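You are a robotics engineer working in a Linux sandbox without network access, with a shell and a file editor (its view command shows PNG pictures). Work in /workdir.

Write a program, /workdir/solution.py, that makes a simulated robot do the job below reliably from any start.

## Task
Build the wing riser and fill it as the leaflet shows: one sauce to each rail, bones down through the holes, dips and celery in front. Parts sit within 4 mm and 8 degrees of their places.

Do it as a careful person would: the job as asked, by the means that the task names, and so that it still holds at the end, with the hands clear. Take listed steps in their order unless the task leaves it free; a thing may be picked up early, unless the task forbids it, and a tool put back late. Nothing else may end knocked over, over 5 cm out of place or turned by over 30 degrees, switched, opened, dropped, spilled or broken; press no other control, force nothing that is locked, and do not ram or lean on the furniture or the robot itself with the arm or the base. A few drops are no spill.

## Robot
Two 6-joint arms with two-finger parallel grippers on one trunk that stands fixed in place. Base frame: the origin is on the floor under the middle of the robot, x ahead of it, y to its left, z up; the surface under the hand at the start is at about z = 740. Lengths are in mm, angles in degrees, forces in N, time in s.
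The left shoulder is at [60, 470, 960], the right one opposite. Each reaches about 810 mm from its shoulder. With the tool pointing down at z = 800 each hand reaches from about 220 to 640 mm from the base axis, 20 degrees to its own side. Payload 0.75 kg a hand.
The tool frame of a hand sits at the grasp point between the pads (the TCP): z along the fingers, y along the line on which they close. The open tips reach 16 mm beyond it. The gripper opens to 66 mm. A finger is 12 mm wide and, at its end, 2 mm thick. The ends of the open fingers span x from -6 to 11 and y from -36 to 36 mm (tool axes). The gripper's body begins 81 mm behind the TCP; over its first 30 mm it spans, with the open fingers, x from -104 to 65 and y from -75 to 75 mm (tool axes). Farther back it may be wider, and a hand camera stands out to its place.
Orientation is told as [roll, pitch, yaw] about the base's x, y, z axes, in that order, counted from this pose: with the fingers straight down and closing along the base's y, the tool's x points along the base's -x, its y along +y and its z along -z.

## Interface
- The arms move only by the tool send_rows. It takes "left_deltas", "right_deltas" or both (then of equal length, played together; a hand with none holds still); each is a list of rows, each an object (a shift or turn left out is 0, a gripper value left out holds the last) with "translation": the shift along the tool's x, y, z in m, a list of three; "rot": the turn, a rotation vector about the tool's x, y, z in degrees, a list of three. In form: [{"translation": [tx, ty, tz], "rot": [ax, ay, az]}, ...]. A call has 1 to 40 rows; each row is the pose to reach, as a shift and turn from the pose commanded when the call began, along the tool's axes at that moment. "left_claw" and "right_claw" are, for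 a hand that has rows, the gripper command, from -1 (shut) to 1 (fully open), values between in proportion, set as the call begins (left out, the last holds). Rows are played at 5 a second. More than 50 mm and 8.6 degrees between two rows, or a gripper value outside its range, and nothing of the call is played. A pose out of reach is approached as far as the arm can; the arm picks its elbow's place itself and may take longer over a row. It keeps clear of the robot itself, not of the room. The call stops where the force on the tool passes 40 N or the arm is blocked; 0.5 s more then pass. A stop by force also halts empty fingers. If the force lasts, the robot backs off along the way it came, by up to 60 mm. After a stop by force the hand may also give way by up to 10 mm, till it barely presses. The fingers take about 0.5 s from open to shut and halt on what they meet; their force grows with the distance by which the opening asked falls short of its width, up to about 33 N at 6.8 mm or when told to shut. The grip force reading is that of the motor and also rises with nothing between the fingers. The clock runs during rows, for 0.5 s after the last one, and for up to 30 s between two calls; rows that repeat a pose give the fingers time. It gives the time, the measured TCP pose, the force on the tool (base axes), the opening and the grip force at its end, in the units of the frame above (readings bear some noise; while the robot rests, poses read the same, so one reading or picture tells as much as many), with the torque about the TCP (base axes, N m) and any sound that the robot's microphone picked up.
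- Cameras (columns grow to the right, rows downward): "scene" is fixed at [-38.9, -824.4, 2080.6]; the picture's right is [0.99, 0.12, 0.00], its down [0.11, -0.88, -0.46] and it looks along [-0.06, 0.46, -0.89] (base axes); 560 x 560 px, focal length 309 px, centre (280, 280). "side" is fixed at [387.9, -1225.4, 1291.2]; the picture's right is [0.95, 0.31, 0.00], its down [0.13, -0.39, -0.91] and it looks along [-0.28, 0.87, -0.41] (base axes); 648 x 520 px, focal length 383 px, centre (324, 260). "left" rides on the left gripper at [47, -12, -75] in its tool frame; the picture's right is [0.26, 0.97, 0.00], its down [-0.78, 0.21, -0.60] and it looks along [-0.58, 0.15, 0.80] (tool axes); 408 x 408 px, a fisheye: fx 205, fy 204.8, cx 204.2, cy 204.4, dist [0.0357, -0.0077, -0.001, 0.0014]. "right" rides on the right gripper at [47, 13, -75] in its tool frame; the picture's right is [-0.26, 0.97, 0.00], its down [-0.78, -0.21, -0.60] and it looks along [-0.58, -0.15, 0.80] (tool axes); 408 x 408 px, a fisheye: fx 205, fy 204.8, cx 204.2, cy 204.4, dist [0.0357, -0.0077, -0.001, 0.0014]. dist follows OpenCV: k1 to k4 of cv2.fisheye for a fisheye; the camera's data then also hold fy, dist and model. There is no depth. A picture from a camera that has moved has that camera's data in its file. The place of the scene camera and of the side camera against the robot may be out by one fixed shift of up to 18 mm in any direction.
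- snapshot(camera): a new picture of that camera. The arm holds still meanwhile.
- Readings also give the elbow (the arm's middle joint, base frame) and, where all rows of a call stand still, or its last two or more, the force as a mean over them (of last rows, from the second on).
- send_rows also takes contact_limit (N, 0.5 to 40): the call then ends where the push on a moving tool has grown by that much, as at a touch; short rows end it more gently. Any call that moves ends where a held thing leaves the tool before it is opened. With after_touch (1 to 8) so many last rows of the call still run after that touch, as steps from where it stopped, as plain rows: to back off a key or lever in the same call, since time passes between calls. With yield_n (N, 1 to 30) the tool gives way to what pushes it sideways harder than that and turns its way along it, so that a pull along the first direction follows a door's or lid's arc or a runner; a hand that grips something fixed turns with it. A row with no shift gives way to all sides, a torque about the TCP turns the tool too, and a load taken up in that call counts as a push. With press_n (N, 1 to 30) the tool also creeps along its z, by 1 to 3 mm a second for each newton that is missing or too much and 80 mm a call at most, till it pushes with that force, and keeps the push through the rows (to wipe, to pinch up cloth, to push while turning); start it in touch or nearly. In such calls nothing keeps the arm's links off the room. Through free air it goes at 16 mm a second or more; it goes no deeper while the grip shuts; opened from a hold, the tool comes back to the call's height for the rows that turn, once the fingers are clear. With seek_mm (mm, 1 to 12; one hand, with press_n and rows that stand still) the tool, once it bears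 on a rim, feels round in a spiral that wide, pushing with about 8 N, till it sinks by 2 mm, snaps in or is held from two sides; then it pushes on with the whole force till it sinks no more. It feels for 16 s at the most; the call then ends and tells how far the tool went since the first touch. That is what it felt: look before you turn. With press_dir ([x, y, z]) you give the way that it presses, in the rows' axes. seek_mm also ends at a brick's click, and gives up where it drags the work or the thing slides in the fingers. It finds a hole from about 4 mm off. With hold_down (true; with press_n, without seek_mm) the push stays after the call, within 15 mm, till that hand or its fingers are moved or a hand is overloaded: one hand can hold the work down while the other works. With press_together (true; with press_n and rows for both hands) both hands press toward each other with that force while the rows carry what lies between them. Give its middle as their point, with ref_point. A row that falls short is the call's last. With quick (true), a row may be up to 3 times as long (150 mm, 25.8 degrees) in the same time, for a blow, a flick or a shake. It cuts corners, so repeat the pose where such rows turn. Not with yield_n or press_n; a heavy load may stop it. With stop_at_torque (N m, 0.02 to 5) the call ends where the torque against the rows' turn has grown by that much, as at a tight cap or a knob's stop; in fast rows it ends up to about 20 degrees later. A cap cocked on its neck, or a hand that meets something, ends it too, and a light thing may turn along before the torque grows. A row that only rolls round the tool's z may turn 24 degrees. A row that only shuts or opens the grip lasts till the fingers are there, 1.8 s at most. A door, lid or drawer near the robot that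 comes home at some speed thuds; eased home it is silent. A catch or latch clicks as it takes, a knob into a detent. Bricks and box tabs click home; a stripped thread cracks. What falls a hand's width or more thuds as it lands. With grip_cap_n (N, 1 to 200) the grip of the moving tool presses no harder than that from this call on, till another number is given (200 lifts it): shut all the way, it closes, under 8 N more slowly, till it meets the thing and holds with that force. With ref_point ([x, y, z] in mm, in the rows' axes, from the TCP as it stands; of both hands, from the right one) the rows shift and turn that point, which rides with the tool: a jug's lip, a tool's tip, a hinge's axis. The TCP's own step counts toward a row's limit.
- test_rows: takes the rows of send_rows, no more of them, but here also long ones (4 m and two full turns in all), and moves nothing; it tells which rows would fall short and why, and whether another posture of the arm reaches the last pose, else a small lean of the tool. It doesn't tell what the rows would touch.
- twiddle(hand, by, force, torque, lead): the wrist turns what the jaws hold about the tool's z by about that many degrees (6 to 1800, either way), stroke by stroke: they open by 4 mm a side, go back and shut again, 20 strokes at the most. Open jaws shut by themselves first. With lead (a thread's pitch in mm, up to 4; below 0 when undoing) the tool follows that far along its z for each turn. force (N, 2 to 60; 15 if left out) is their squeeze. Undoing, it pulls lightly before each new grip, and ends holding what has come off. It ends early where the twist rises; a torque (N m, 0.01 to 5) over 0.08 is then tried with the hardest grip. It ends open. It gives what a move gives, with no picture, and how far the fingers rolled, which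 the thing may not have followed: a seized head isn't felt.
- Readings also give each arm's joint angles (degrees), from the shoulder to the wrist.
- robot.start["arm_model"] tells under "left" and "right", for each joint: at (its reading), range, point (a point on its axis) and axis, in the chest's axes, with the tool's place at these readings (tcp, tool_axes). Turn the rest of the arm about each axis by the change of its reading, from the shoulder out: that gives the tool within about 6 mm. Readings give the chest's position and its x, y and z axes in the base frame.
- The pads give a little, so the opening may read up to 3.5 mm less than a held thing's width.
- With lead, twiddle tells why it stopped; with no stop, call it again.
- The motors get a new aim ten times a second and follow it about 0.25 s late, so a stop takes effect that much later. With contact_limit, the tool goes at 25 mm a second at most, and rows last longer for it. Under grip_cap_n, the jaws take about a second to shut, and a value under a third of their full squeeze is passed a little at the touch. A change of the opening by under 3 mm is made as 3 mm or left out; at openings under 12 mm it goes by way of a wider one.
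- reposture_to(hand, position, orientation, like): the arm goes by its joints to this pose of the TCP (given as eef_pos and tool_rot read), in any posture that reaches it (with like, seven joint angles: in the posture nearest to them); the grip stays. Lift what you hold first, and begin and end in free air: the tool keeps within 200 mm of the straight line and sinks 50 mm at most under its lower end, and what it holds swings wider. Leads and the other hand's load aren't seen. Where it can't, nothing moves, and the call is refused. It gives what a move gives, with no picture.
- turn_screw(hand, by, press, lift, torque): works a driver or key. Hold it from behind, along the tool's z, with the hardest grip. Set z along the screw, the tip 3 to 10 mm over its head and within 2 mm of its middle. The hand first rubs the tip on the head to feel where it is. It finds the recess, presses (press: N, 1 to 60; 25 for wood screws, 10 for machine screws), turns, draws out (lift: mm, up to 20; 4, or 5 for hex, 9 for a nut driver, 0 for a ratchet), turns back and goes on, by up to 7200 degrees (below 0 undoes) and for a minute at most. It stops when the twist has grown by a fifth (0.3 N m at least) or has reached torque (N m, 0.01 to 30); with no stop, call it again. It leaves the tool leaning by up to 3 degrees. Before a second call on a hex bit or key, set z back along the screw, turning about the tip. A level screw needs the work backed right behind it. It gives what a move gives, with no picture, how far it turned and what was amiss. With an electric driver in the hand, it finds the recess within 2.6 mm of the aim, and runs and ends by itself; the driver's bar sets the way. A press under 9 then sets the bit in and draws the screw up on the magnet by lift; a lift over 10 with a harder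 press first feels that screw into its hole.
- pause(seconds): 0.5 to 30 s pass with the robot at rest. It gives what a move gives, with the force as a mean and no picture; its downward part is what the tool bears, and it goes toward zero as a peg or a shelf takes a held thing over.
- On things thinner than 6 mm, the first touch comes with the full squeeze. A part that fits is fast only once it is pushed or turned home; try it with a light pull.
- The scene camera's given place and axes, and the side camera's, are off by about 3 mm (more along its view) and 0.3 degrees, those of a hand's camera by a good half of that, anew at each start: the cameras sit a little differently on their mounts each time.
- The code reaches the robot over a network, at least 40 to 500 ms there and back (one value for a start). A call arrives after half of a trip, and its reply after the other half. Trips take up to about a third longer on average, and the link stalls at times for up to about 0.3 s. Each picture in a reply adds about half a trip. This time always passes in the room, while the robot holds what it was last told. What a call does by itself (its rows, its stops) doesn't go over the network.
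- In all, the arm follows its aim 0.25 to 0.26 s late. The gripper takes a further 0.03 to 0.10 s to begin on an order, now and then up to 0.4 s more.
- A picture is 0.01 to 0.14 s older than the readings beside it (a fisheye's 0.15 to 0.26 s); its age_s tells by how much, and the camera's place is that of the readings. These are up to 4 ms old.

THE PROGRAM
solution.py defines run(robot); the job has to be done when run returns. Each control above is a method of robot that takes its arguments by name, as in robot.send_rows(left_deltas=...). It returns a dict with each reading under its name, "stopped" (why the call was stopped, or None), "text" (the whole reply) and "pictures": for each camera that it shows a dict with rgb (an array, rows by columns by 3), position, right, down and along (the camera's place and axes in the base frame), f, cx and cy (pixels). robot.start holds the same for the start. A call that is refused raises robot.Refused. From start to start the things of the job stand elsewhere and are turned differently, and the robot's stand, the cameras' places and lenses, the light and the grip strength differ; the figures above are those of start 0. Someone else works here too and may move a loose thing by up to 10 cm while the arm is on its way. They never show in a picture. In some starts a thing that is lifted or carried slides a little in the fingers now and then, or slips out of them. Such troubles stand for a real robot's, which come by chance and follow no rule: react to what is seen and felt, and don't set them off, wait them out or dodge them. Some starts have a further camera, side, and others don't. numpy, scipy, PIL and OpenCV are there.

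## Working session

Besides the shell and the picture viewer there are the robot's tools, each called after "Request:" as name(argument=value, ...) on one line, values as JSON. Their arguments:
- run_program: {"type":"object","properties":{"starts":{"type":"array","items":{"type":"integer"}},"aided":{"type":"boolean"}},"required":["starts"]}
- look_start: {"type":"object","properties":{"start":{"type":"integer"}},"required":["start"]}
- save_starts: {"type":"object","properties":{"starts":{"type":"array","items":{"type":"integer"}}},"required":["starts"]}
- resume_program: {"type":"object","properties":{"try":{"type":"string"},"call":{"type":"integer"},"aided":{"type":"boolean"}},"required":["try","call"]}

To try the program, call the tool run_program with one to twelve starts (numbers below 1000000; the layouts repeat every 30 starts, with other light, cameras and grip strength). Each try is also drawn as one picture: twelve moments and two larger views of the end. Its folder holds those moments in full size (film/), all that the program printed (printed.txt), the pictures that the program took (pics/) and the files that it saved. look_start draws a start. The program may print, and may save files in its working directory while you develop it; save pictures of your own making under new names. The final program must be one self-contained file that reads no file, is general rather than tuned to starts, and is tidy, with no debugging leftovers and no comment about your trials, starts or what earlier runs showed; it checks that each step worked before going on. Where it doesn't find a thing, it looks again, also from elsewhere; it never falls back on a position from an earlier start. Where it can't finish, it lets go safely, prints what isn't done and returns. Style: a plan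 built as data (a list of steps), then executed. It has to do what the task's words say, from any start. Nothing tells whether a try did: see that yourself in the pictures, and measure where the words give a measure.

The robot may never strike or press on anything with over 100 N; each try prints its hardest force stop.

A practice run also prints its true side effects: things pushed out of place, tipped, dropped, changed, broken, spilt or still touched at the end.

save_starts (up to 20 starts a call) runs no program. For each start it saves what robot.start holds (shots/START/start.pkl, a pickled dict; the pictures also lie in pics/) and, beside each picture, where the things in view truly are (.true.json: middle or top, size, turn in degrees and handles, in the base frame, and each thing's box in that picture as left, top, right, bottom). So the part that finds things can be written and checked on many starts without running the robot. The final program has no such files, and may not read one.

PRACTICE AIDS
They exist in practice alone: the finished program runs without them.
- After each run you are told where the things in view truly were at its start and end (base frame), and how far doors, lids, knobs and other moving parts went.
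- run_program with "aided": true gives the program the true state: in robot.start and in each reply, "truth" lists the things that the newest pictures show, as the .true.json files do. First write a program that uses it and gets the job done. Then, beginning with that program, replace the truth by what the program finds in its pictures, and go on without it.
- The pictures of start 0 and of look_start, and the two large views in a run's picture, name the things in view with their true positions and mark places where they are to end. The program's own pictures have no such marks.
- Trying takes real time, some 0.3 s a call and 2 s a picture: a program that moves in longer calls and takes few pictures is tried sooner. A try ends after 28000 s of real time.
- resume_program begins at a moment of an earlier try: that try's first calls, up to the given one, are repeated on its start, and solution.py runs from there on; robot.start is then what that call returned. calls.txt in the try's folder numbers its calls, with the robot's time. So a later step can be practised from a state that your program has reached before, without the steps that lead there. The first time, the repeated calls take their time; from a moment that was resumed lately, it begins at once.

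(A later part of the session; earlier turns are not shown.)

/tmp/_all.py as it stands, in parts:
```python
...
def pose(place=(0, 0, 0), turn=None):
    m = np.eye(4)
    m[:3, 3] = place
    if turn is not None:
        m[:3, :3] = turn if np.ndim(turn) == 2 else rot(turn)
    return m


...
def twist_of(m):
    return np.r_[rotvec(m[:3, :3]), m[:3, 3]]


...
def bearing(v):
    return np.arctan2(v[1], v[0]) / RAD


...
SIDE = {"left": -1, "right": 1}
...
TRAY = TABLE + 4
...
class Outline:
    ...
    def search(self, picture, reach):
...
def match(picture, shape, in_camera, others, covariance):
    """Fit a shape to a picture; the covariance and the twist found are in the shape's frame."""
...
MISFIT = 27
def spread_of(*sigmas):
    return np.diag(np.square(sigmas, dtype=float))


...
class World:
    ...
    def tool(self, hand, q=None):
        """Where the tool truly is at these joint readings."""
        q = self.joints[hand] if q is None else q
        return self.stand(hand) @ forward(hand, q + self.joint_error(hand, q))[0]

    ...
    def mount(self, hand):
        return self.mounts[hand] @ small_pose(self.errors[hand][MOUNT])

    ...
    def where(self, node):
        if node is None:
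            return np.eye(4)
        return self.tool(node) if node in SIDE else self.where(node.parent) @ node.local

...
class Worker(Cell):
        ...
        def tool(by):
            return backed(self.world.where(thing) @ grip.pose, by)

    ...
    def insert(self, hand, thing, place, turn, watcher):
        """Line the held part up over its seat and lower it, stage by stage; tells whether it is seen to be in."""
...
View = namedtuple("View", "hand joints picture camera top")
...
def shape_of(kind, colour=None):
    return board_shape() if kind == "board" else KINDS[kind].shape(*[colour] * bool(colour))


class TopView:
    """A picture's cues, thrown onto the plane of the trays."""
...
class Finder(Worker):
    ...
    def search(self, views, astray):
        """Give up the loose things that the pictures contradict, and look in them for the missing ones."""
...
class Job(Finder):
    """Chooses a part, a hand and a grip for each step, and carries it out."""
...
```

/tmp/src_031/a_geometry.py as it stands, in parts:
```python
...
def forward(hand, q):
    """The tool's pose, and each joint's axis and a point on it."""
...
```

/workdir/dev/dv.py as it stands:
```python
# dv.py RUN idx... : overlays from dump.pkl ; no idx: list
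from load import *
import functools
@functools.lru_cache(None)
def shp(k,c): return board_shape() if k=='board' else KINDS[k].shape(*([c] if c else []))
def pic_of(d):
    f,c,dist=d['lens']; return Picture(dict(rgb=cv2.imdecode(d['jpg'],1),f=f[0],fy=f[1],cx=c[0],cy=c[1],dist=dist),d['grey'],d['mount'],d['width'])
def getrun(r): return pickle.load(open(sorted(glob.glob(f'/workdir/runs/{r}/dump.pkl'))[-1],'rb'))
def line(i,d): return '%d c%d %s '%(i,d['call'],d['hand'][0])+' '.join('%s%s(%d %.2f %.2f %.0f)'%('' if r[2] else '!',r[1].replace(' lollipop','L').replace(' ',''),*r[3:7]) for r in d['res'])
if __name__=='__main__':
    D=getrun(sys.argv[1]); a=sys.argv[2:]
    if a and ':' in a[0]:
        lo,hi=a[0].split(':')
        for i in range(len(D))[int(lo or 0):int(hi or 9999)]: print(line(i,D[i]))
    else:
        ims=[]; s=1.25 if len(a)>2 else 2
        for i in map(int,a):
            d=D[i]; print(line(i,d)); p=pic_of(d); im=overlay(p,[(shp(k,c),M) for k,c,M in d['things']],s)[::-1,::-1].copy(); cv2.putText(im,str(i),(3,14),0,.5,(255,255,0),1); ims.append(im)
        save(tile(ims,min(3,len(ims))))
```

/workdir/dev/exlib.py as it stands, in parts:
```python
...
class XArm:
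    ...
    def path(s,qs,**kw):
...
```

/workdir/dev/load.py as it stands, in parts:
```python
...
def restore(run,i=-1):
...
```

```bash
cd /workdir; cat > /tmp/sr.py <<'E'
# sr.py kind RUN... : replay the first search for one kind
import sys,time; sys.path.insert(0,'/workdir/dev')
from dv import *
kind=sys.argv[1]
for run in sys.argv[2:]:
    D=getrun(run); SS=pickle.load(open(f'/workdir/runs/{run}/states.pkl','rb')); job=restore(run,0); W=job.world
    Q=[d for d in D if d['call']<=SS[0]['call']][-5:]
    mid=W.where(job.board)[1,3]; views=[]
    for d,(x,y) in zip(Q,[(430, 250), (600, 250), (600, 400), (430, 400), (500, 320)]):
        p=pic_of(d); h=d['hand']; cam=W.tool(h,d['joints'][h])@W.mount(h)
        views.append(View(h,d['joints'][h],p,cam,TopView(p,cam,np.array([x,mid-SIDE[h]*y,TRAY+10]))))
    job.missing=[t for t in job.missing if t.kind in('pan','rail','side')]
    for t in job.missing: t.shape=shape_of(t.kind,t.colour)
    sup=Job.support; LOG=[]
    def support(s,v,t,w):
        r=sup(s,v,t,w)
        if t.kind==kind: LOG.append((len(W.things),round(r),twist_of(w)[[2]].round(),w[:3,3].round()))
        return r
    job.support=lambda *a:support(job,*a)
    t0=time.time(); job.search(views,False)
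    print(run,'%.0fs'%(time.time()-t0),[str(t) for t in job.missing],[(t.local[:3,3].round(1).tolist(),round(bearing(t.local[:3,0]))) for t in W.things if t.kind==kind])
    for n in sorted({l[0] for l in LOG}):
        L=sorted([l for l in LOG if l[0]==n],key=lambda l:-l[1])
        print('   ',n,len(L),'right',[(l[1],*l[3][:2].tolist()) for l in L if abs(l[2])<90][:3],'reversed',[(l[1],*l[3][:2].tolist()) for l in L if abs(l[2])>90][:3])
E
python3 /tmp/sr.py side 031_start209 031_start218 031_start183 031_start197
```

```text
031_start209 11s [] [([479.5, 471.1, 744.2], -1), ([479.0, 428.6, 745.4], -1)]
    5 15 right [(183, 481.0, 473.0), (180, 483.0, 471.0), (178, 482.0, 471.0)] reversed [(114, 480.0, 434.0), (0, 464.0, 425.0), (-22, 483.0, 471.0)]
    6 5 right [(140, 481.0, 433.0), (123, 482.0, 430.0), (79, 480.0, 428.0)] reversed [(114, 480.0, 434.0), (0, 464.0, 425.0)]
031_start218 12s [] [([422.0, 430.3, 744.2], 0), ([421.5, 385.7, 744.7], 0)]
    5 14 right [(155, 422.0, 431.0), (149, 425.0, 431.0), (137, 427.0, 430.0)] reversed [(12, 424.0, 433.0), (0, 425.0, 431.0), (0, 517.0, 316.0)]
    6 8 right [(111, 424.0, 386.0), (92, 422.0, 387.0), (0, 376.0, 387.0)] reversed [(0, 517.0, 316.0), (0, 520.0, 335.0), (0, 508.0, 368.0)]
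031_start183 12s [] [([422.0, 426.6, 743.8], 0), ([421.0, 382.0, 745.3], 0)]
    5 19 right [(155, 421.0, 426.0), (151, 424.0, 429.0), (148, 422.0, 425.0)] reversed [(39, 425.0, 429.0), (24, 422.0, 385.0), (0, 518.0, 329.0)]
    6 12 right [(134, 423.0, 384.0), (134, 423.0, 386.0), (132, 422.0, 380.0)] reversed [(24, 422.0, 385.0), (0, 518.0, 329.0), (0, 518.0, 288.0)]
031_start197 12s [] [([474.8, 473.0, 743.0], -1), ([474.1, 429.8, 745.2], -1)]
    5 12 right [(179, 474.0, 473.0), (178, 473.0, 473.0), (174, 474.0, 472.0)] reversed [(97, 473.0, 434.0), (0, 481.0, 473.0), (0, 502.0, 473.0)]
    6 5 right [(148, 474.0, 429.0), (142, 473.0, 433.0), (139, 475.0, 434.0)] reversed [(97, 473.0, 434.0)]
```

```bash
cd /workdir; cat > /tmp/ee.py <<'E'
import sys,time; sys.path.insert(0,'/workdir/dev')
from dv import *
sh=shp('side',None)
for run in sys.argv[1:]:
    D=getrun(run); SS=pickle.load(open(f'/workdir/runs/{run}/states.pkl','rb')); out=[]
    for si,S in enumerate(SS):
        if S['tag']=='step' and S['todo'][0][0]=='side':
          for d in [d for d in D if S['call']<d['call']][:4]:
            R=[r for r in d['res'] if r[1]=='side']
            if not R: continue
            M=min((r[8] for r in R),key=lambda M:np.linalg.norm(M[:3,3])); p=pic_of(d)
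            oth=[(shp(k,c),m) for k,c,m in d['things'] if not(k=='side' and np.linalg.norm((m-M)[:3,3])<20)]
            f=[match(p,sh,M@pose(turn=Z*y),oth,spread_of(2,2,2,4,4,3)) for y in (0,180)]
            out.append('%3.0f(%.2f)/%3.0f(%.2f)'%tuple(x for m in f for x in (m.seen*(m.edges-.3)*m.inside/(1+(m.misfit>MISFIT)),m.edges)))
    print(run[-3:],' '.join(out[:8]))
E
python3 /tmp/ee.py $(ls runs | grep 031_)
```

```text
181  57(0.98)/ 26(0.68)  67(0.98)/ 30(0.70)  62(0.96)/ 27(0.66)  13(0.58)/  9(0.48)  72(0.97)/ 33(0.73)  78(1.00)/ 37(0.76)  64(0.91)/ 46(0.88)  20(0.89)/  4(0.52)
182  53(0.89)/ 19(0.58)  60(0.98)/ 26(0.68)  56(0.95)/ 25(0.64)  39(0.92)/ 16(0.62)  64(0.92)/ 17(0.68)  72(0.93)/ 25(0.74)  65(0.97)/ 30(0.78)  43(0.96)/ 15(0.69)
183  40(0.76)/ 11(0.47)  58(0.87)/ 28(0.67)  60(0.91)/ 32(0.69)  43(0.94)/ 16(0.58)  58(0.97)/ 34(0.88)  71(1.00)/ 34(0.91)  74(0.98)/ 16(0.72)  25(0.84)/ 12(0.62)
190  61(0.98)/ 22(0.60)  59(0.94)/ 25(0.65)  47(0.83)/ 23(0.62)  40(0.91)/ 14(0.55)  66(0.96)/ 29(0.81)  73(0.96)/ 32(0.85)  67(0.90)/ 30(0.77)  51(0.98)/ 18(0.69)
192  56(1.00)/ 21(0.63)  66(0.99)/ 33(0.73)  66(0.98)/ 37(0.77)  48(0.95)/ 26(0.74)  59(0.87)/ 29(0.81)  73(0.93)/ 35(0.98)  74(0.99)/ 30(0.73)  35(0.81)/ 16(0.67)
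197  59(0.95)/ 22(0.60)  66(0.98)/ 30(0.70)  71(0.98)/ 39(0.78)  18(0.61)/ 13(0.56)  64(0.95)/ 29(0.85)  72(0.95)/ 37(0.93)  78(0.97)/ 21(0.80)  52(0.97)/ 18(0.69)
200  54(0.93)/ 25(0.66)  69(0.99)/ 28(0.68)  68(0.95)/ 32(0.71)  38(0.86)/ 15(0.57)  59(0.99)/ 37(0.95)  71(1.00)/ 24(0.76)  69(0.98)/ 15(0.74)  48(0.97)/ 16(0.67)
209  23(0.71)/ 53(0.97)  29(0.81)/ 54(1.00)  34(0.85)/ 53(0.94)  53(0.95)/ 27(0.72)  17(0.53)/ 54(0.88)  30(0.68)/ 69(0.98)  26(0.62)/ 64(0.96)   4(0.53)/  1(0.38)
218  53(0.94)/ 24(0.64)  62(0.97)/ 28(0.68)  43(0.82)/ 30(0.70)  42(0.97)/ 14(0.55)   2(0.53)/ -1(0.11)  20(0.60)/ 16(0.56)  -2(0.08)/ -1(0.16)  -5(0.01)/ -1(0.02)
225  64(0.98)/ 38(0.90)  63(0.98)/ 29(0.83)  59(0.95)/ 14(0.71)  40(0.95)/ 31(0.92)  60(0.96)/ 26(0.69)  60(0.97)/ 35(0.75)  70(0.98)/ 36(0.80)  50(0.92)/ 18(0.66)
226  58(0.98)/ 24(0.65)  56(0.92)/ 23(0.71)  58(0.97)/ 15(0.77)  42(0.97)/ 15(0.70)  52(0.92)/ 16(0.70)  67(0.99)/ 14(0.66)  64(0.97)/ 11(0.69)  43(0.91)/  5(0.58)
244  47(0.86)/ 25(0.77)  71(1.00)/ 35(0.96)  69(0.95)/ 35(0.81)  50(0.99)/ 28(0.83)  65(0.97)/ 31(0.73)  76(0.98)/ 35(0.70)  76(0.95)/ 42(0.80)  33(0.94)/ 14(0.88)
```

```bash
cd /workdir; cat dev/ed.py; grep -n "STEP 5\|STEP 6\|STEP 7\|STEP 18\|STEP 19" runs/031_start226/log.txt; awk '/STEP 5 /{p=1} /STEP 7 /{p=0} p' runs/031_start226/log.txt | cut -c1-150
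```

```text
def sub(p,a,b):
    p='/workdir/'+(p if '/' in p else 'src/'+p+'.py'*(not p.endswith('.py'))); s=open(p).read(); assert s.count(a)>=1,(p,a); open(p,'w').write(s.replace(a,b))
def cut(p,a,z,b):
    "replace from a up to (not including) z; z None = end"
    p='/workdir/'+(p if '/' in p else 'src/'+p+'.py'*(not p.endswith('.py'))); s=open(p).read(); i=s.index(a); j=len(s) if z is None else s.index(z,i+1); open(p,'w').write(s[:i]+b+s[j:])
52:#13 c296 p100 t395 cpu77 STEP 5 rail None
58:#16 c329 p110 t438 cpu81 STEP 5 rail None
65:#18 c351 p120 t463 cpu85 STEP 6 lollipop yellow
84:#21 c426 p156 t547 cpu99 STEP 6 lollipop yellow
95:#24 c468 p176 t622 cpu118 STEP 6 lollipop yellow
128:#28 c610 p246 t764 cpu148 STEP 6 lollipop yellow
137:#30 c641 p262 t792 cpu152 STEP 7 lollipop yellow
277:#59 c1354 p517 t1790 cpu339 STEP 18 celery None
280:#62 c1370 p521 t1824 cpu358 STEP 18 celery None
292:#66 c1450 p540 t1950 cpu401 STEP 18 celery None
298:#69 c1498 p549 t2005 cpu407 STEP 18 celery None
305:#71 c1523 p553 t2034 cpu412 STEP 18 celery None
360:#74 c1594 p571 t2134 cpu421 STEP 19 celery None
377:#77 c1620 p576 t2170 cpu423 STEP 19 celery None
#13 c296 p100 t395 cpu77 STEP 5 rail None
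  c296 p100 t395 pick l cost 1.7 lean 23 at [-2.7 37.  15. ] w37.3
    c307 p103 t407 took w36.0 f29.4 local [-0.   0.1 -0.   0.7 -0.  -0.3]
  #14 c310 p104 t408 put l cost 0.0 tilt 0
    c319 p108 t421 over w off [ 2.2 -0.1 22.6] rot [ 0.  -4.5  0.4] w35.1 F[ 1. -0. -0.]
  #15 c319 p108 t421 TROUBLE the left hand can't reach [624. 162. 887.]
#16 c329 p110 t438 cpu81 STEP 5 rail None
  #17 c329 p110 t438 put l cost 2.2 tilt 6
    c338 p114 t448 over w off [-0.5  0.7 20. ] rot [0.1 0.1 0.2] w35.1 F[2. 0. 2.]
    c341 p116 t450 DOWN w off [-0.8 -1.4  8.5] rot [1.4 0.  0.2] w35.1 F[-2.  0.  1.]
    c344 p118 t453 DOWN w off [-0.6 -3.6  3.4] rot [-0.1 -0.5  0.5] w35.1 F[ 3. -2.  9.]
    c349 p120 t458 caught up rail
    c351 p120 t463 free off [-1.3 -1.3  1.2] rot [-0.2  6.2  0.3] w46.2 F[ 1. -1. -1.]
#18 c351 p120 t463 cpu85 STEP 6 lollipop yellow
  c351 p120 t463 pick r cost 1.6 lean 12 at [-5.7  0.   1.9] w34.6
    c363 p123 t478 took w32.1 f4.7 local [ 0.  -0.6  0.  -1.9 -0.  -2.3]
  #19 c366 p124 t479 put r cost 2.1 tilt 0
    c376 p128 t495 over w off [-2.  -1.2 48. ] rot [ 0.1 -1.5 -0.4] w31.5 F[1. 1. 1.]
    c379 p130 t497 DOWN w off [-3.8 -0.7 26. ] rot [0.1 1.1 0.2] w31.5 F[-4. -6.  2.]
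    c386 p134 t503 over w off [-2.4 -0.1 48.5] rot [ 0.6 -0.2  0.1] w31.5 F[1. 2. 1.]
    c389 p136 t508 over w off [-2.5 -1.5 40.3] rot [-0.2 -0.6 -0.2] w31.5 F[-1. -1.  2.]
    c392 p138 t512 over w off [-3.6 -1.1 44.9] rot [0.3 0.9 0.5] w31.5 F[-1. -2.  3.]
    c395 p140 t516 over w off [-3.5 -1.6 60.2] rot [0.3 0.5 0.3] w31.5 F[-2. -2. -1.]
    c398 p142 t518 over w off [-0.4 -1.5 70.9] rot [ 0.4 -0.8 -0.4] w31.5 F[ 1.  1. -0.]
    c401 p144 t521 over w off [-0.7  0.2 69.5] rot [ 0.3 -1.6  0.5] w31.5 F[0. 0. 1.]
    c404 p146 t523 over w off [-0.7 -1.6 60.6] rot [-0.1 -0.4 -0.1] w31.5 F[-1. -2.  0.]
    c407 p148 t526 over w off [-1.7 -0.7 60.9] rot [ 0.2 -0.4  0.1] w31.5 F[1. 1. 0.]
    c410 p150 t528 DOWN w off [-0.7 -0.1 63.8] rot [ 0.4 -1.1  0.1] w31.5 F[ 1.  0. -0.]
    c414 p152 t530 caught up rail
    c417 p154 t533 caught up rail
    c417 p154 t533 over w off [-4.  -2.4 42.5] rot [-0.2 -0.4  0.6] w31.5 F[ 3.  5. -2.]
  #20 c417 p154 t533 TROUBLE the right hand can't reach [623.  62. 930.]
#21 c426 p156 t547 cpu99 STEP 6 lollipop yellow
  #22 c426 p156 t547 put r cost 0.2 tilt 0
    c436 p160 t576 over w off [12.1  8.6 61.4] rot [-1.  -0.8  1.2] w31.2 F[-2. -1.  1.]
    c439 p162 t579 over w off [10.7  7.  56.5] rot [-0.7 -0.9  0.8] w31.2 F[-1. -1.  0.]
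    c442 p164 t583 over w off [13.5  8.3 58.4] rot [ 0.  -1.9  1.1] w31.2 F[1. 1. 1.]
    c445 p166 t587 over w off [13.6  7.5 59.2] rot [ 0.  -2.   1.5] w31.2 F[ 2.  1. -0.]
    c448 p168 t590 over w off [10.2  5.5 57.1] rot [ 0.1 -1.9  1.3] w31.2 F[-2. -2. -0.]
    c451 p170 t594 over w off [ 7.9  4.1 54.8] rot [ 0.  -1.6  0.9] w31.2 F[-1. -0. -0.]
    c454 p172 t597 over w off [ 6.4  3.5 52.6] rot [ 0.2 -1.2  0.6] w31.2 F[ 3.  1. -0.]
    c457 p174 t600 over w off [ 4.   2.4 53.5] rot [-0.2 -0.8  0.8] w31.2 F[ 2.  2. -0.]
  #23 c457 p174 t600 TROUBLE the yellow lollipop can't be lined up
#24 c468 p176 t622 cpu118 STEP 6 lollipop yellow
  #25 c468 p176 t622 put r cost 0.6 tilt 0
    c478 p180 t644 over w off [-1.1  8.  55.7] rot [-0.8  1.1  3.8] w31.2 F[1. 1. 0.]
    c481 p182 t647 over w off [-2.3  5.3 49.1] rot [-0.4  1.1  2.6] w31.2 F[ 4.  2. -1.]
    c484 p184 t650 over w off [-2.2  4.4 48.5] rot [-0.7  0.7  1.8] w31.2 F[2. 1. 0.]
    c487 p186 t653 over w off [ 0.2  2.4 49.3] rot [-0.1  0.2  1. ] w31.2 F[ 1.  0. -0.]
    c490 p188 t655 over w off [ 0.6  2.  49.6] rot [-0.1 -0.1  0.6] w31.2 F[3. 1. 0.]
    c493 p190 t658 over w off [-0.7 -1.  46.2] rot [-0.1  0.1 -0.1] w31.2 F[ 4.  2. -0.]
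    c496 p192 t660 DOWN w off [-0.3  0.1 42.1] rot [-0.2 -0.1  0. ] w31.2 F[-2. -2.  1.]
    c503 p196 t665 over w off [-0.1  0.4 53.6] rot [-0.   0.1  0.4] w31.2 F[ 2.  1. -0.]
    c506 p198 t667 DOWN w off [-0.1 -1.1 41.6] rot [ 0.  -0.2 -0.1] w31.2 F[-2. -1.  0.]
    c509 p200 t669 DOWN w off [ 1.3 -0.6 30.2] rot [ 0.2 -0.5 -0.2] w31.2 F[-1.  0.  1.]
    c512 p202 t671 DOWN w off [ 0.9 -0.1 16.7] rot [ 0.2 -0.3  0.3] w31.2 F[-0.  0.  1.]
    c515 p204 t673 DOWN w off [ 0.1 -0.9  1.6] rot [0.  0.1 0.1] w31.2 F[-2.  0.  2.]
    c523 p206 t684 free off [0.1 0.5 0.6] rot [-1.4  0.7 -0. ] w47.1 F[-3. -1. -1.]
  c523 p206 t684 pick r cost 1.9 lean 13 at [-5.7  0.   1.9] w34.6
    c527 p207 t687 caught up yellow lollipop
    c538 p209 t699 took w32.1 f5.5 local [ 0.  -0.2  0.  -0.8  0.  -0.5]
  #26 c541 p210 t701 put r cost 1.6 tilt 0
    c550 p214 t713 over w off [-0.6 -1.9 52.9] rot [-0.5 -0.5 -0.6] w32.1 F[ 0. -0.  2.]
    c553 p216 t716 over w off [-0.2 -2.  43.3] rot [-0.3  0.4 -0.3] w32.1 F[-2. -4.  2.]
    c556 p218 t719 over w off [-0.1 -0.2 46.9] rot [-0.   0.1  0.2] w32.1 F[-2. -1.  1.]
    c559 p220 t721 DOWN w off [ 0.1  0.7 41.1] rot [ 0.2 -0.2  0.2] w32.1 F[-0. -1.  2.]
    c562 p222 t723 DOWN w off [ 1.   0.3 30.4] rot [-0.1 -0.5 -0.1] w32.1 F[ 0. -1.  2.]
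    c569 p226 t728 over w off [-0.9  0.6 47.3] rot [0.  0.2 0.3] w32.1 F[-1. -1. -0.]
    c572 p228 t730 DOWN w off [ 0.5  0.  46.4] rot [ 0.1 -0.8  0.2] w32.1 F[-0.  0.  1.]
    c579 p232 t735 over w off [-0.3  0.6 48. ] rot [-0.2  0.1  0.1] w32.1 F[2. 3. 0.]
    c582 p234 t737 DOWN w off [ 0.2  0.6 47.7] rot [ 0.1 -0.6  0.1] w32.1 F[-1. -2.  1.]
    c589 p238 t742 over w off [ 0.7 -1.3 50. ] rot [-0.6  0.5 -0.2] w32.1 F[-3. -5.  2.]
    c592 p240 t745 over w off [ 1.   0.8 54.2] rot [ 0.1 -0.7  0.4] w32.1 F[ 0. -1. -0.]
    c595 p242 t748 over w off [-1.   0.3 50.2] rot [ 0.1  0.1 -0.1] w32.1 F[ 2.  1. -1.]
    c598 p244 t750 DOWN w off [-1.1  1.4 45.2] rot [ 0.3 -0.5  0.1] w32.1 F[1. 0. 2.]
  #27 c600 p244 t752 TROUBLE the yellow lollipop doesn't go into its place
#28 c610 p246 t764 cpu148 STEP 6 lollipop yellow
  #29 c610 p246 t764 put r cost 1.4 tilt 0
    c619 p250 t772 over w off [ 0.1  1.5 58.4] rot [ 0.  -0.4  0.1] w32.1 F[-0.  1.  1.]
    c622 p252 t775 over w off [ 0.5 -0.  47.9] rot [ 0.1 -0.3  0.3] w32.1 F[1. 2. 1.]
    c625 p254 t777 DOWN w off [ 1.  -1.4 40.6] rot [ 0.   0.2 -0.1] w32.1 F[0. 0. 0.]
    c628 p256 t779 DOWN w off [ 1.2 -2.7 26.7] rot [ 0.   0.1 -0.3] w32.1 F[2. 2. 1.]
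    c631 p258 t782 DOWN w off [ 1.1 -3.5  9.3] rot [-0.   0.9 -0.2] w32.1 F[-1. -2.  3.]
    c634 p260 t784 DOWN w off [ 1.9 -3.3  2.1] rot [-0.2 -0.2 -0.5] w32.1 F[-2. -2.  4.]
    c641 p262 t792 free off [-0.5  1.7 -2.1] rot [ 0.9 -0.2  0.1] w46.2 F[ 4.  3. -2.]
```

```bash
cd /workdir/dev; python3 dv.py 031_start226 134 135 140 141 142 143 >/dev/null; cat ../src/g_rig.py
```

```text
# ---------------------------------------------------------------- driving the arms

COMMAND_LOW = np.array([-174, -100, 15, -174, 4, -174.0])
COMMAND_HIGH = np.array([174, 69.5, 170, 174, 125, 174.0])
SERVO_SAG = np.array([1.2, 0.5, 0.55, 0.4])
SERVO_FRICTION = np.array([0.22, 0.75, 0.45, 0.2, 0.15, 0.3])
LEVERS = np.array([12, 12, 8, 3.5, 3.5, 1])
ROWS_A_CALL, UNCAPPED = 23, 200


class Trouble(Exception):
    """A step has not worked out."""


def read_tool(reply, hand):
    turn = Rotation.from_euler("xyz", reply[hand + "_tool_rot"], degrees=True).as_matrix()
    return pose(reply[hand + "_eef_pos"], turn @ FINGERS_DOWN)


def read_camera(data):
    u, _, v = np.linalg.svd(np.c_[data["right"], data["down"], data["along"]])
    return pose(data["position"], u @ v)


def subdivide(hand, start, goals, pace):
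    """Joint angles from the start through the goals, so that the tool goes `pace` mm a row at most."""
    rows = [start]
    for goal in goals:
        for count in itertools.count(1):
            line = np.linspace(rows[-1], goal, count + 1)
            tools = [forward(hand, q)[0] for q in line]
            steps = np.array([twist_of(inverse(a) @ b) for a, b in zip(tools, tools[1:])])
            if (np.linalg.norm(steps[:, :3], axis=1).max() < 7.5 and np.linalg.norm(steps[:, 3:], axis=1).max() < pace
                    and np.abs(line[1] - line[0]).max() < 9):
                break
        rows += list(line[1:])
    return rows[1:]


class Rig:
    """Sends joint paths to the robot, making up for sag and friction, and feeds its readings to the filter."""

    def __init__(self, robot):
        self.robot, self.reply = robot, robot.start
        pictures = robot.start["pictures"]
        self.world = World({hand: inverse(read_tool(self.reply, hand)) @ read_camera(pictures[hand]) for hand in SIDE},
                           {hand: solve(hand, read_tool(self.reply, hand)) for hand in SIDE})
        self.greys = {hand: grey_point(pictures[hand]["rgb"]) for hand in SIDE}
        self.command, self.way = {}, {hand: np.zeros(6) for hand in SIDE}
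        self.bias = {hand: np.zeros((2, 6)) for hand in SIDE}
        for hand in SIDE:
            self.anchor(hand)

    def note(self, reply):
        self.reply = reply
        for hand in SIDE:
            q = solve(hand, read_tool(reply, hand))
            if np.isnan(q).any() or np.abs(q - np.delete(reply[hand + "_joint angles"], 2)).max() > 3:
                q = np.delete(reply[hand + "_joint angles"], 2)
            if np.abs(q - self.world.joints[hand]).max() > 0:
                self.world.moved(hand, q)
            self.world.widths[hand] = reply[hand + "_gripper_width"]

    def lag(self, hand, q, way):
        """How far the joints come to rest from their command after turning this way."""
        learnt = np.where(way > 0, self.bias[hand][1], self.bias[hand][0])
        return World.bending(hand, q) @ SERVO_SAG - way * SERVO_FRICTION + learnt

    def anchor(self, hand):
        """Give the arm a command that is known, and that leaves it where it is."""
        q = self.world.joints[hand]
        self.way[hand] = np.zeros(6)
        self.command[hand] = np.clip(q - self.lag(hand, q, self.way[hand]), COMMAND_LOW, COMMAND_HIGH)
        tool = forward(hand, self.command[hand])[0]
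        turn = Rotation.from_matrix(tool[:3, :3] @ FINGERS_DOWN).as_euler("xyz", degrees=True)
        try:
            self.note(self.robot.reposture_to(hand=hand, position=tool[:3, 3].tolist(), orientation=turn.tolist(),
                                              like=np.insert(self.command[hand], 2, 0).tolist()))
        except self.robot.Refused:
            pass

    def deltas(self, hand, commands):
        back, turn, rows = inverse(forward(hand, self.command[hand])[0]), np.zeros(3), []
        for q in commands:
            twist = twist_of(back @ forward(hand, q)[0])
            turn = min(twist[:3], twist[:3] - 360 * unit(twist[:3]), key=lambda other: np.linalg.norm(other - turn))
            rows.append({"translation": (twist[3:] / 1000).tolist(), "rot": turn.tolist()})
        return {hand + "_deltas": rows}

    def can_follow(self, hand, goals):
        rows = subdivide(hand, self.command[hand], np.clip(goals, COMMAND_LOW, COMMAND_HIGH), 42)
        return "short" not in self.robot.test_rows(**self.deltas(hand, rows[::-(len(rows) // 40 + 1)][::-1]))["text"]

    def send(self, hand, commands, **options):
        for first in range(0, len(commands), ROWS_A_CALL):
            rows = commands[first:first + ROWS_A_CALL]
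            try:
                self.note(self.robot.send_rows(**self.deltas(hand, rows), **options))
            except self.robot.Refused as refusal:
                raise Trouble(f"the {hand} arm refuses: {refusal}")
            self.command[hand] = rows[-1]
            stopped = self.reply["stopped"]
            if stopped or "short" in self.reply["text"]:
                self.anchor(hand)
                if stopped or np.abs(self.world.joints[hand] - rows[-1]) @ LEVERS > 50:
                    raise Trouble(f"the {hand} arm was stopped: {stopped or 'it fell short'}")

    def follow(self, hand, goals, pace=40.0, free=True):
        """Go through these joint readings; moves through free air also teach the lag."""
        start = last = self.world.joints[hand]
        way, lag, commands = self.way[hand], start - self.command[hand], []
        for goal in goals:
            turning = np.abs(goal - last) * LEVERS > 0.25
            new_way = np.where(turning, np.sign(goal - last), way)
            usual = self.lag(hand, goal, new_way)
            onward = (new_way == way) & (np.abs(goal - last) < 1)
            lag = np.where(turning, np.where(onward, (lag + usual) / 2, usual), lag)
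            if np.abs(new_way - way).max() > 0 and np.abs(goal - last) @ LEVERS > 25:
                commands.append(last + (goal - last) * 0.02 - self.lag(hand, last, new_way))
            commands.append(goal - lag)
            way, last = new_way, goal
        self.play(hand, commands, pace)
        self.way[hand] = way
        self.learn(hand, 0.25 * free * (np.abs(last - start) > 0.15))

    def play(self, hand, commands, pace):
        rows = subdivide(hand, self.command[hand], np.clip(commands, COMMAND_LOW, COMMAND_HIGH), pace)
        self.send(hand, rows + rows[-1:])

    def learn(self, hand, gain):
        q, way = self.world.joints[hand], self.way[hand]
        miss = q - self.command[hand] - self.lag(hand, q, way)
        self.bias[hand][(way > 0).astype(int), np.arange(6)] += gain * np.clip(miss, -1, 1)

    def run_in(self, hand, goal, onward):
        """Go back and come to these joint readings, with each joint turning the way that it will go on from there."""
        way = self.way[hand] = np.where(np.abs(onward) * LEVERS > 1, np.sign(onward), np.where(self.way[hand] < 0, -1, 1))
        back = goal - onward - 0.25 * way
        self.play(hand, [back - self.lag(hand, back, -way)] * 2 + [q - self.lag(hand, q, way) for q in (back, goal)], 8)
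        self.learn(hand, 0.7)

    def run_on(self, hand, goals):
        """Go on from a run-in, with the friction as it is."""
        self.play(hand, [q - self.lag(hand, q, self.way[hand]) for q in goals], 4)

    def feel_down(self, hand):
        """Let a part that bears on the rim of its place feel its way in."""
        down = -forward(hand, self.command[hand])[0][2, :3]
        self.note(self.robot.send_rows(**self.deltas(hand, [self.command[hand]] * 2), press_n=6, press_dir=down.tolist(), seek_mm=6))
        self.anchor(hand)

    def set_fingers(self, hand, opening, squeeze=UNCAPPED):
        claw = float(np.clip(2 * opening / OPEN - 1, -1, 1))
        self.send(hand, [self.command[hand]] * 2, **{hand + "_claw": claw}, grip_cap_n=squeeze)
        for _ in range(4):
            before = self.world.widths[hand]
            if abs(before - opening) < 1.5 and squeeze == UNCAPPED:
                break
            self.send(hand, [self.command[hand]] * 2)
            if abs(self.world.widths[hand] - before) < 0.4:
                break

    def picture(self, hand):
        data = self.robot.snapshot(camera=hand)["pictures"][hand]
        return Picture(data, self.greys[hand], self.world.mount(hand), self.world.widths[hand])
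```

View /tmp/v.png

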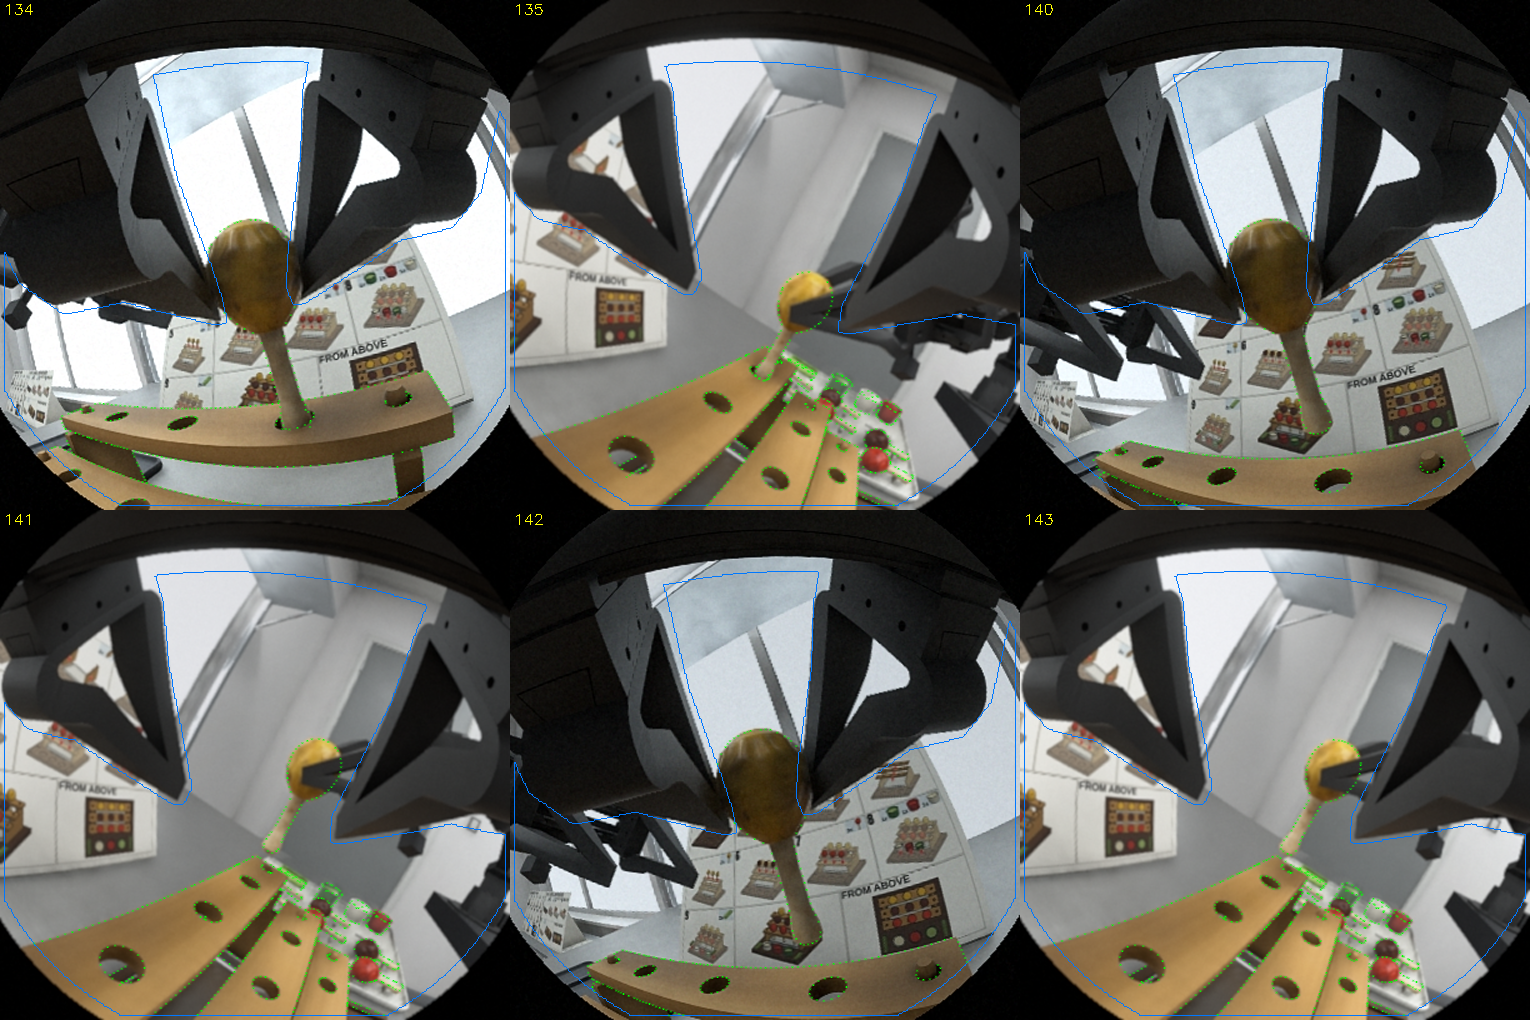

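```bash
cd /workdir/dev; sed -n '384,386p' ../runs/031_start226/calls.txt | cut -c1-300; python3 - <<'E'
from dv import *
D=getrun('031_start226'); SS=pickle.load(open('/workdir/runs/031_start226/states.pkl','rb'))
for i in list(range(126,176,2)): d=D[i]; print(i,d['call'],d['hand'],d['joints']['right'],forward('right',d['joints']['right'])[0][:3,3])
for k in (19,20,22,23,25,26,27,29,30): print(k,SS[k]['bias']['right'].ravel(),SS[k]['command']['right']-SS[k]['joints']['right'])
E
grep -n "def solve" -A32 ../src/a_geometry.py; grep -n "LOW\|HIGH" ../src/a_geometry.py ../src/f_planner.py
```

```text
384 503.2 s send_rows
385 503.3 s snapshot
386 503.4 s snapshot
126 375 right [ 46.78  63.57  35.76 -58.41  22.56  67.47] [632.6  44.  922. ]
128 378 right [ 46.73  65.45  34.57 -52.48  23.15  62.08] [630.1  44.8 899.3]
130 382 right [ 46.73  62.69  35.65 -55.87  23.39  65.29] [632.6  42.5 930.6]
132 385 right [ 46.51  65.19  29.9  -39.71  27.15  49.57] [630.1  46.3 919.6]
134 388 right [ 46.54  66.11  28.92 -38.83  28.39  48.42] [630.   44.9 911.6]
136 391 right [ 46.24  66.6   26.4  -32.59  30.3   42.42] [629.2  46.  915. ]
138 394 right [ 46.29  66.21  24.56 -31.58  31.82  40.92] [629.9  46.3 930.5]
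140 397 right [ 46.3   67.32  21.18 -32.53  32.83  41.49] [634.   46.3 941.7]
142 400 right [ 46.25  66.12  24.26 -33.65  30.29  42.52] [633.   47.9 940. ]
144 403 right [ 46.26  67.3   22.81 -33.05  31.89  41.76] [633.4  45.9 931.5]
146 406 right [ 46.28  67.37  22.57 -32.12  32.02  41.1 ] [632.4  47.  931.2]
148 409 right [ 46.27  67.25  22.78 -33.26  31.15  42.44] [633.6  47.7 934.4]
150 413 right [ 46.28  67.87  24.49 -33.35  31.59  42.16] [631.3  44.2 911.1]
152 416 right [ 46.28  67.68  24.03 -30.73  32.52  39.82] [628.8  45.4 912.6]
154 423 right [ 46.32  62.02  23.58 -31.35  32.85  40.71] [630.1  45.3 991.8]
156 432 right [28.11 46.59 64.36 13.29 88.2  35.72] [ 457.7 -205.5  831.9]
158 435 right [28.14 47.68 64.79 13.81 90.76 34.99] [ 445.4 -209.8  825.1]
160 438 right [28.12 47.79 65.48 13.6  89.9  35.14] [ 444.8 -211.1  820.4]
162 441 right [28.08 47.38 65.69 13.64 89.12 35.65] [ 447.1 -210.1  822. ]
164 444 right [27.95 46.99 66.27 13.78 88.69 35.3 ] [ 446.9 -210.9  822.6]
166 447 right [27.96 46.66 67.42 13.74 88.18 35.29] [ 443.7 -212.6  820.5]
168 450 right [27.93 46.81 67.79 13.77 88.28 35.29] [ 441.5 -214.   818.2]
170 453 right [27.94 47.11 67.8  13.82 88.59 35.55] [ 439.8 -214.6  816.2]
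172 456 right [27.88 46.9  68.24 14.02 88.92 34.96] [ 437.3 -215.7  817. ]
174 464 right [27.79 46.89 68.53 14.06 88.88 35.07] [ 436.4 -216.8  816.1]
19 [-0.29 -0.64  0.83 -0.43 -0.53  0.12  0.22 -0.55  0.69  0.28 -0.28  0.07] [ 0.06 -1.46 -1.69 -0.09  0.5   0.17]
20 [-0.29 -4.11  1.08 -2.86 -3.47  0.12  0.28 -2.66  7.46  0.28 -0.28  3.44] [-0.08  1.82 -9.03  2.39  3.32 -3.07]
22 [-0.29 -4.11  1.08 -2.86 -3.47  0.12  0.28 -2.66  7.46  0.28 -0.28  3.44] [-0.09  1.94 -9.    3.05  3.26 -4.03]
23 [ 0.04 -4.11  1.08 -2.86 -0.75 -0.4   0.28 -0.33  1.7   0.28 -0.38  3.44] [-0.25 -0.09 -1.46 -0.    0.71  0.22]
25 [ 0.04 -4.11  1.08 -2.86 -0.75 -0.4   0.28 -0.33  1.7   0.28 -0.38  3.44] [-0.16 -0.1  -1.78  0.04  0.74  0.12]
26 [ 0.09 -2.36  1.08  0.05 -0.71 -0.14 -0.03 -0.33  1.13  0.28 -0.44  0.2 ] [-0.34 -0.89 -2.57 -0.3   1.03  0.07]
27 [ 0.08 -2.36  1.33 -3.5  -0.4  -0.14  0.09 -1.01  2.74  0.28 -0.44  3.76] [ 0.01 -0.62 -4.06  4.17  0.71 -5.03]
29 [ 0.08 -2.36  1.33 -3.5  -0.4  -0.14  0.09 -1.01  2.74  0.28 -0.44  3.76] [ 0.02 -0.29 -4.42  2.28  1.12 -2.84]
30 [ 0.07 -2.36  1.33 -3.24 -0.59 -0.14  0.09 -1.31  2.51  0.28 -0.44  3.43] [ 0.11 -1.28 -1.66  1.05 -0.29 -1.32]
139:def solve(hand, tools):
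140-    """Joint angles for tool poses (..., 4, 4), with the wrist bent forward; NaN where out of reach."""
141-    s = SIDE[hand]
142-    w = tools[..., :3, 3] - tools[..., :3, 2] * HAND - shoulder(hand)
143-    d = np.linalg.norm(w, axis=-1)
144-    waist = np.arctan2(w[..., 1], w[..., 0])
145-    with np.errstate(invalid="ignore"):
146-        line = np.arccos(w[..., 2] / d)
147-        upper = line - np.arccos((UPPER_ARM ** 2 + d * d - FOREARM ** 2) / (2 * UPPER_ARM * d))
148-        fore = line + np.arccos((FOREARM ** 2 + d * d - UPPER_ARM ** 2) / (2 * FOREARM * d))
149-    cw, sw, cf, sf = np.cos(waist), np.sin(waist), np.cos(fore), np.sin(fore)
150-    to_forearm = np.stack([np.stack([cf * cw, cf * sw, -sf], -1), np.stack([-sw, cw, 0 * sw], -1),
151-                           np.stack([sf * cw, sf * sw, cf], -1)], -2)
152-    m = to_forearm @ tools[..., :3, :3]
153-    upper = upper - UPPER_ARM_BEND * RAD
154-    return np.stack([s * waist, upper, fore - upper, s * np.arctan2(m[..., 1, 2], m[..., 0, 2]),
155-                     np.arccos(np.clip(m[..., 2, 2], -1, 1)), s * np.arctan2(m[..., 2, 1], -m[..., 2, 0])], -1) / RAD
156-
157-
../src/f_planner.py:240:        yield [start, *np.clip([start, goal] + aside, COMMAND_LOW + 5, COMMAND_HIGH - 5), goal]
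../src/f_planner.py:252:        if np.all((route[1:] > COMMAND_LOW) & (route[1:] < COMMAND_HIGH)) and np.abs(np.diff(route, axis=0)).max() < 45:
```

```bash
cd /workdir/dev; python3 - <<'E'
from dv import *
import glob
for r in sorted(glob.glob('/workdir/runs/031_*')+glob.glob('/workdir/runs/029_*')):
    SS=pickle.load(open(r+'/states.pkl','rb'))
    B=np.array([[S['bias'][h] for h in SIDE] for S in SS[3:]]) # n,h,2,6
    print(r[-12:],'p90',np.percentile(np.abs(B),90,axis=(0,1,2)).round(1),'max',np.abs(B).max((0,1,2)).round(1),'diff p95',np.percentile(np.abs(B[:,:,0]-B[:,:,1]),95,axis=(0,1)).round(1))
E
sed -n 1,75p ../src/f_planner.py; sed -n 108,138p ../src/a_geometry.py
```

```text
029_start152 p90 [0.2 0.3 0.4 0.2 0.3 0.3] max [0.3 0.4 0.8 0.3 0.5 0.5] diff p95 [0.2 0.5 0.6 0.5 0.5 0.6]
029_start154 p90 [0.3 1.1 0.4 0.1 0.3 0.3] max [0.9 2.6 0.6 0.4 0.3 1.8] diff p95 [1.1 2.4 0.4 0.3 0.4 1.9]
029_start155 p90 [0.3 0.6 0.8 0.5 0.3 0.6] max [0.4 1.9 1.5 0.9 0.7 1.1] diff p95 [0.3 1.6 0.6 0.4 0.4 0.8]
029_start157 p90 [0.3 0.5 1.  0.6 0.7 0.7] max [0.4 0.6 1.5 1.1 1.  1.4] diff p95 [0.5 0.4 0.5 0.9 0.5 1.6]
029_start158 p90 [0.2 0.4 0.4 0.4 0.3 0.2] max [0.3 0.5 0.5 0.4 0.5 0.5] diff p95 [0.3 0.3 0.4 0.5 0.6 0.5]
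029_start165 p90 [0.2 0.3 0.3 0.3 0.2 0.3] max [0.3 0.5 0.6 0.5 0.4 0.5] diff p95 [0.3 0.5 0.6 0.3 0.4 0.6]
029_start166 p90 [0.2 0.5 0.2 0.4 0.3 0.3] max [0.3 0.7 0.4 0.7 0.4 0.6] diff p95 [0.2 0.6 0.4 0.5 0.3 0.6]
029_start169 p90 [0.1 0.4 0.6 0.3 0.2 0.3] max [0.3 0.8 1.7 0.6 0.7 0.8] diff p95 [0.2 0.3 0.5 0.5 0.4 0.6]
029_start170 p90 [0.2 0.2 0.3 0.2 0.2 0.3] max [0.3 0.5 0.7 0.4 0.5 0.7] diff p95 [0.3 0.4 0.4 0.4 0.4 0.6]
029_start174 p90 [0.4 0.3 0.8 0.3 0.4 0.4] max [0.6 1.4 1.3 0.6 0.9 0.7] diff p95 [0.4 0.5 0.6 0.4 0.4 0.6]
029_start175 p90 [0.2 0.3 0.4 0.2 0.3 0.3] max [0.2 0.4 0.7 0.5 0.5 0.5] diff p95 [0.3 0.4 0.7 0.5 0.5 0.6]
029_start176 p90 [0.1 0.4 0.4 0.3 0.5 0.4] max [0.3 0.6 0.7 0.7 0.6 0.7] diff p95 [0.2 0.4 0.6 0.5 0.5 0.7]
031_start181 p90 [0.2 0.5 0.5 0.4 0.3 0.4] max [0.3 0.6 1.2 1.1 0.5 1.1] diff p95 [0.3 0.5 0.7 0.8 0.4 0.8]
031_start182 p90 [0.1 0.2 0.4 0.3 0.3 0.3] max [0.2 0.5 0.8 0.9 0.7 0.9] diff p95 [0.2 0.5 0.7 0.6 0.4 0.5]
031_start183 p90 [0.2 0.4 0.6 0.3 0.3 0.4] max [0.4 0.5 1.2 0.8 0.6 1. ] diff p95 [0.3 0.5 0.7 0.5 0.5 0.7]
031_start190 p90 [0.2 0.3 0.4 0.3 0.3 0.4] max [0.3 0.4 0.8 0.4 0.6 0.6] diff p95 [0.3 0.4 0.6 0.5 0.4 0.8]
031_start192 p90 [0.2 0.3 0.4 0.3 0.3 0.4] max [0.3 0.5 0.8 0.9 0.7 0.7] diff p95 [0.2 0.4 0.6 0.5 0.5 0.6]
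031_start197 p90 [0.1 0.7 0.6 0.3 0.4 0.6] max [0.2 0.8 1.3 1.1 0.6 0.8] diff p95 [0.2 0.4 0.6 0.8 0.6 0.7]
031_start200 p90 [0.1 0.3 0.3 0.3 0.3 0.4] max [0.3 0.4 0.8 0.4 0.6 0.7] diff p95 [0.2 0.4 0.6 0.4 0.4 0.7]
031_start209 p90 [0.5 7.3 1.8 0.5 0.4 1. ] max [0.9 7.6 2.3 0.9 1.  1.2] diff p95 [0.5 6.6 0.8 1.  0.9 0.6]
031_start218 p90 [0.2 0.3 0.3 0.3 0.2 0.3] max [0.3 0.5 0.8 1.  0.6 0.9] diff p95 [0.3 0.3 0.5 0.5 0.4 0.5]
031_start225 p90 [0.2 0.3 0.4 0.3 0.3 0.5] max [0.3 0.6 0.7 0.8 0.6 0.8] diff p95 [0.3 0.5 0.5 0.5 0.5 0.8]
031_start226 p90 [0.3 1.1 1.5 0.6 0.6 0.6] max [1.6 4.1 7.5 3.5 3.5 3.8] diff p95 [0.6 1.5 1.3 3.1 1.4 3.3]
031_start244 p90 [0.2 0.3 1.2 0.3 0.8 0.7] max [0.4 0.6 1.5 0.9 0.9 1.2] diff p95 [0.3 0.4 0.7 0.5 0.4 0.8]
# ---------------------------------------------------------------- reach and clearance

BACK_OFF = 45.0
REST = np.array([0, -5, 95, 0, 70, 0.0])
MEETING_PLACES = np.array([(x, y, z) for x in (380, 440, 490) for y in (0, -70, 70) for z in (930, 1000)], float)
# Nearer than this, a part that slips may miss the counter.
OVER_COUNTER = 440.0


def pressure(value, easy, limit, slack=0.0):
    """0 up to the easy value, rising to 1 at the limit, infinite beyond it and its slack."""
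    share = (value - easy) / (limit - easy)
    return np.where(share <= 1 + slack, np.maximum(share, 0) ** 2, np.inf)


def strain(world, hand, tools, slack=0.0):
    """How hard the arm finds these tool poses; it is least exact when nearly stretched."""
    true = solve(hand, inverse(world.stand(hand)) @ tools)
    q = true - world.errors[hand][OFFSET]
    least = np.minimum(q, true)
    return 6 * pressure(least[..., 2], 42, 25, slack) + sum(pressure(*bound, slack) for bound in [
        (q[..., 1], 60, 68.5), (q[..., 2], 140, 160), (least[..., 4], 28, 10), (q[..., 4], 105, 120),
        (np.abs(q[..., 3]), 120, 165), (np.abs(q[..., 5]), 140, 165)])


class Scene:
    """What a hand has to keep clear of: bodies, the counter, and the leaflet behind them."""

    def __init__(self, bodies, back=np.inf, floor=TABLE):
        self.bodies = [(shape, inverse(where), apply(where, shape.middle)) for shape, where in bodies]
        self.back, self.floor = back, floor

    def clearance(self, points, enough=20.0):
        least = min(enough, points[:, 2].min() - self.floor, (self.back + 0.2 * (points[:, 2] - TABLE) - points[:, 0]).min())
        low, high = points.min(0), points.max(0)
        for shape, back, middle in self.bodies:
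            if np.linalg.norm(middle - np.clip(middle, low, high)) < shape.radius + least:
                local = apply(back, points)
                room = max(least, 0)
                near = local[((local > shape.low - room) & (local < shape.high + room)).all(1)]
                if len(near):
                    least = min(least, shape.distance(near).min())
        return least

    def crowding(self, tools, opening, slack):
        """The cost of having the hand at all of these poses; its body needs more room than its fingers."""
        points = hand_points(opening)
        body = points[:, 2] < -35
        fingers = pressure(self.clearance(np.vstack([apply(tool, points[~body]) for tool in tools]), 5), 5, 0.5, 3 * slack)
        if np.isinf(fingers):
            return np.inf
        return fingers + 2 * pressure(self.clearance(np.vstack([apply(tool, points[body]) for tool in tools]), 14), 14, 4, slack)


def backed(tool, by=BACK_OFF):
    return tool @ pose(-Z * by)


class Site:
    """The ways for a hand to hold a part at one pose, and to rise from there with it.

    Reach is judged for all ways at once, clearance only for those that come into question.
    A grip that the hand has already is given some slack; one like those that have missed costs more.
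    """

    def __init__(self, world, hand, thing, where, rise, scene, tilts=(), held=False):
        self.hand, self.rise, self.slack = hand, rise, 0.2 * held
        self.grips = [held_grip(thing)] if held else KINDS[thing.kind].grips
        leaning = [(shifted(turned(turn, tilt, thing.shape.middle), Z * share * KINDS[thing.kind].drop / 2), share)
                   for turn in symmetries(thing.kind) for tilt in (0 * Z, *tilts) for share in [np.abs(tilt).max() / np.max([1, *np.ravel(tilts)])]]
        self.turns, extra = map(np.array, zip(*leaning))
        self.tools = where @ self.turns[:, None] @ np.array([grip.pose for grip in self.grips])
        self.costs = np.maximum.reduce([strain(world, hand, tools, self.slack) for tools in
                                        (self.tools, pose(Z * rise) @ self.tools, backed(self.tools))]) + 2 * extra[:, None]
        self.costs[(self.tools[..., 2, :3] @ BODY_OUTLINE.T).min(-1) + self.tools[..., 2, 3] < scene.floor + 4] = np.inf
def bearing(v):
    return np.arctan2(v[1], v[0]) / RAD


# ---------------------------------------------------------------- kinematics

FINGERS_DOWN = np.diag([-1.0, 1, -1])
UPPER_ARM, UPPER_ARM_BEND, FOREARM, HAND = 305.85, 11.23, 300.0, 199.75
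SIDE = {"left": -1, "right": 1}
OTHER = {"left": "right", "right": "left"}


def shoulder(hand):
    return np.array([60, -470.0 * SIDE[hand], 960])


def forward(hand, q):
    """The tool's pose, and each joint's axis and a point on it."""
    s = SIDE[hand]
    waist = rot(Z * s * q[0])
    forearm = waist @ rot(Y * (q[1] + q[2]))
    rolled = forearm @ rot(Z * s * q[3])
    tool = rolled @ rot(Y * q[4]) @ rot(Z * s * q[5])
    root = shoulder(hand)
    elbow = root + waist @ rot(Y * (q[1] + UPPER_ARM_BEND))[:, 2] * UPPER_ARM
    wrist = elbow + forearm[:, 2] * FOREARM
    axes = np.array([s * Z, waist[:, 1], waist[:, 1], s * forearm[:, 2], rolled[:, 1], s * tool[:, 2]])
    points = np.array([root, root, elbow, wrist, wrist, wrist])
    return pose(wrist + tool[:, 2] * HAND, tool), axes, points
```

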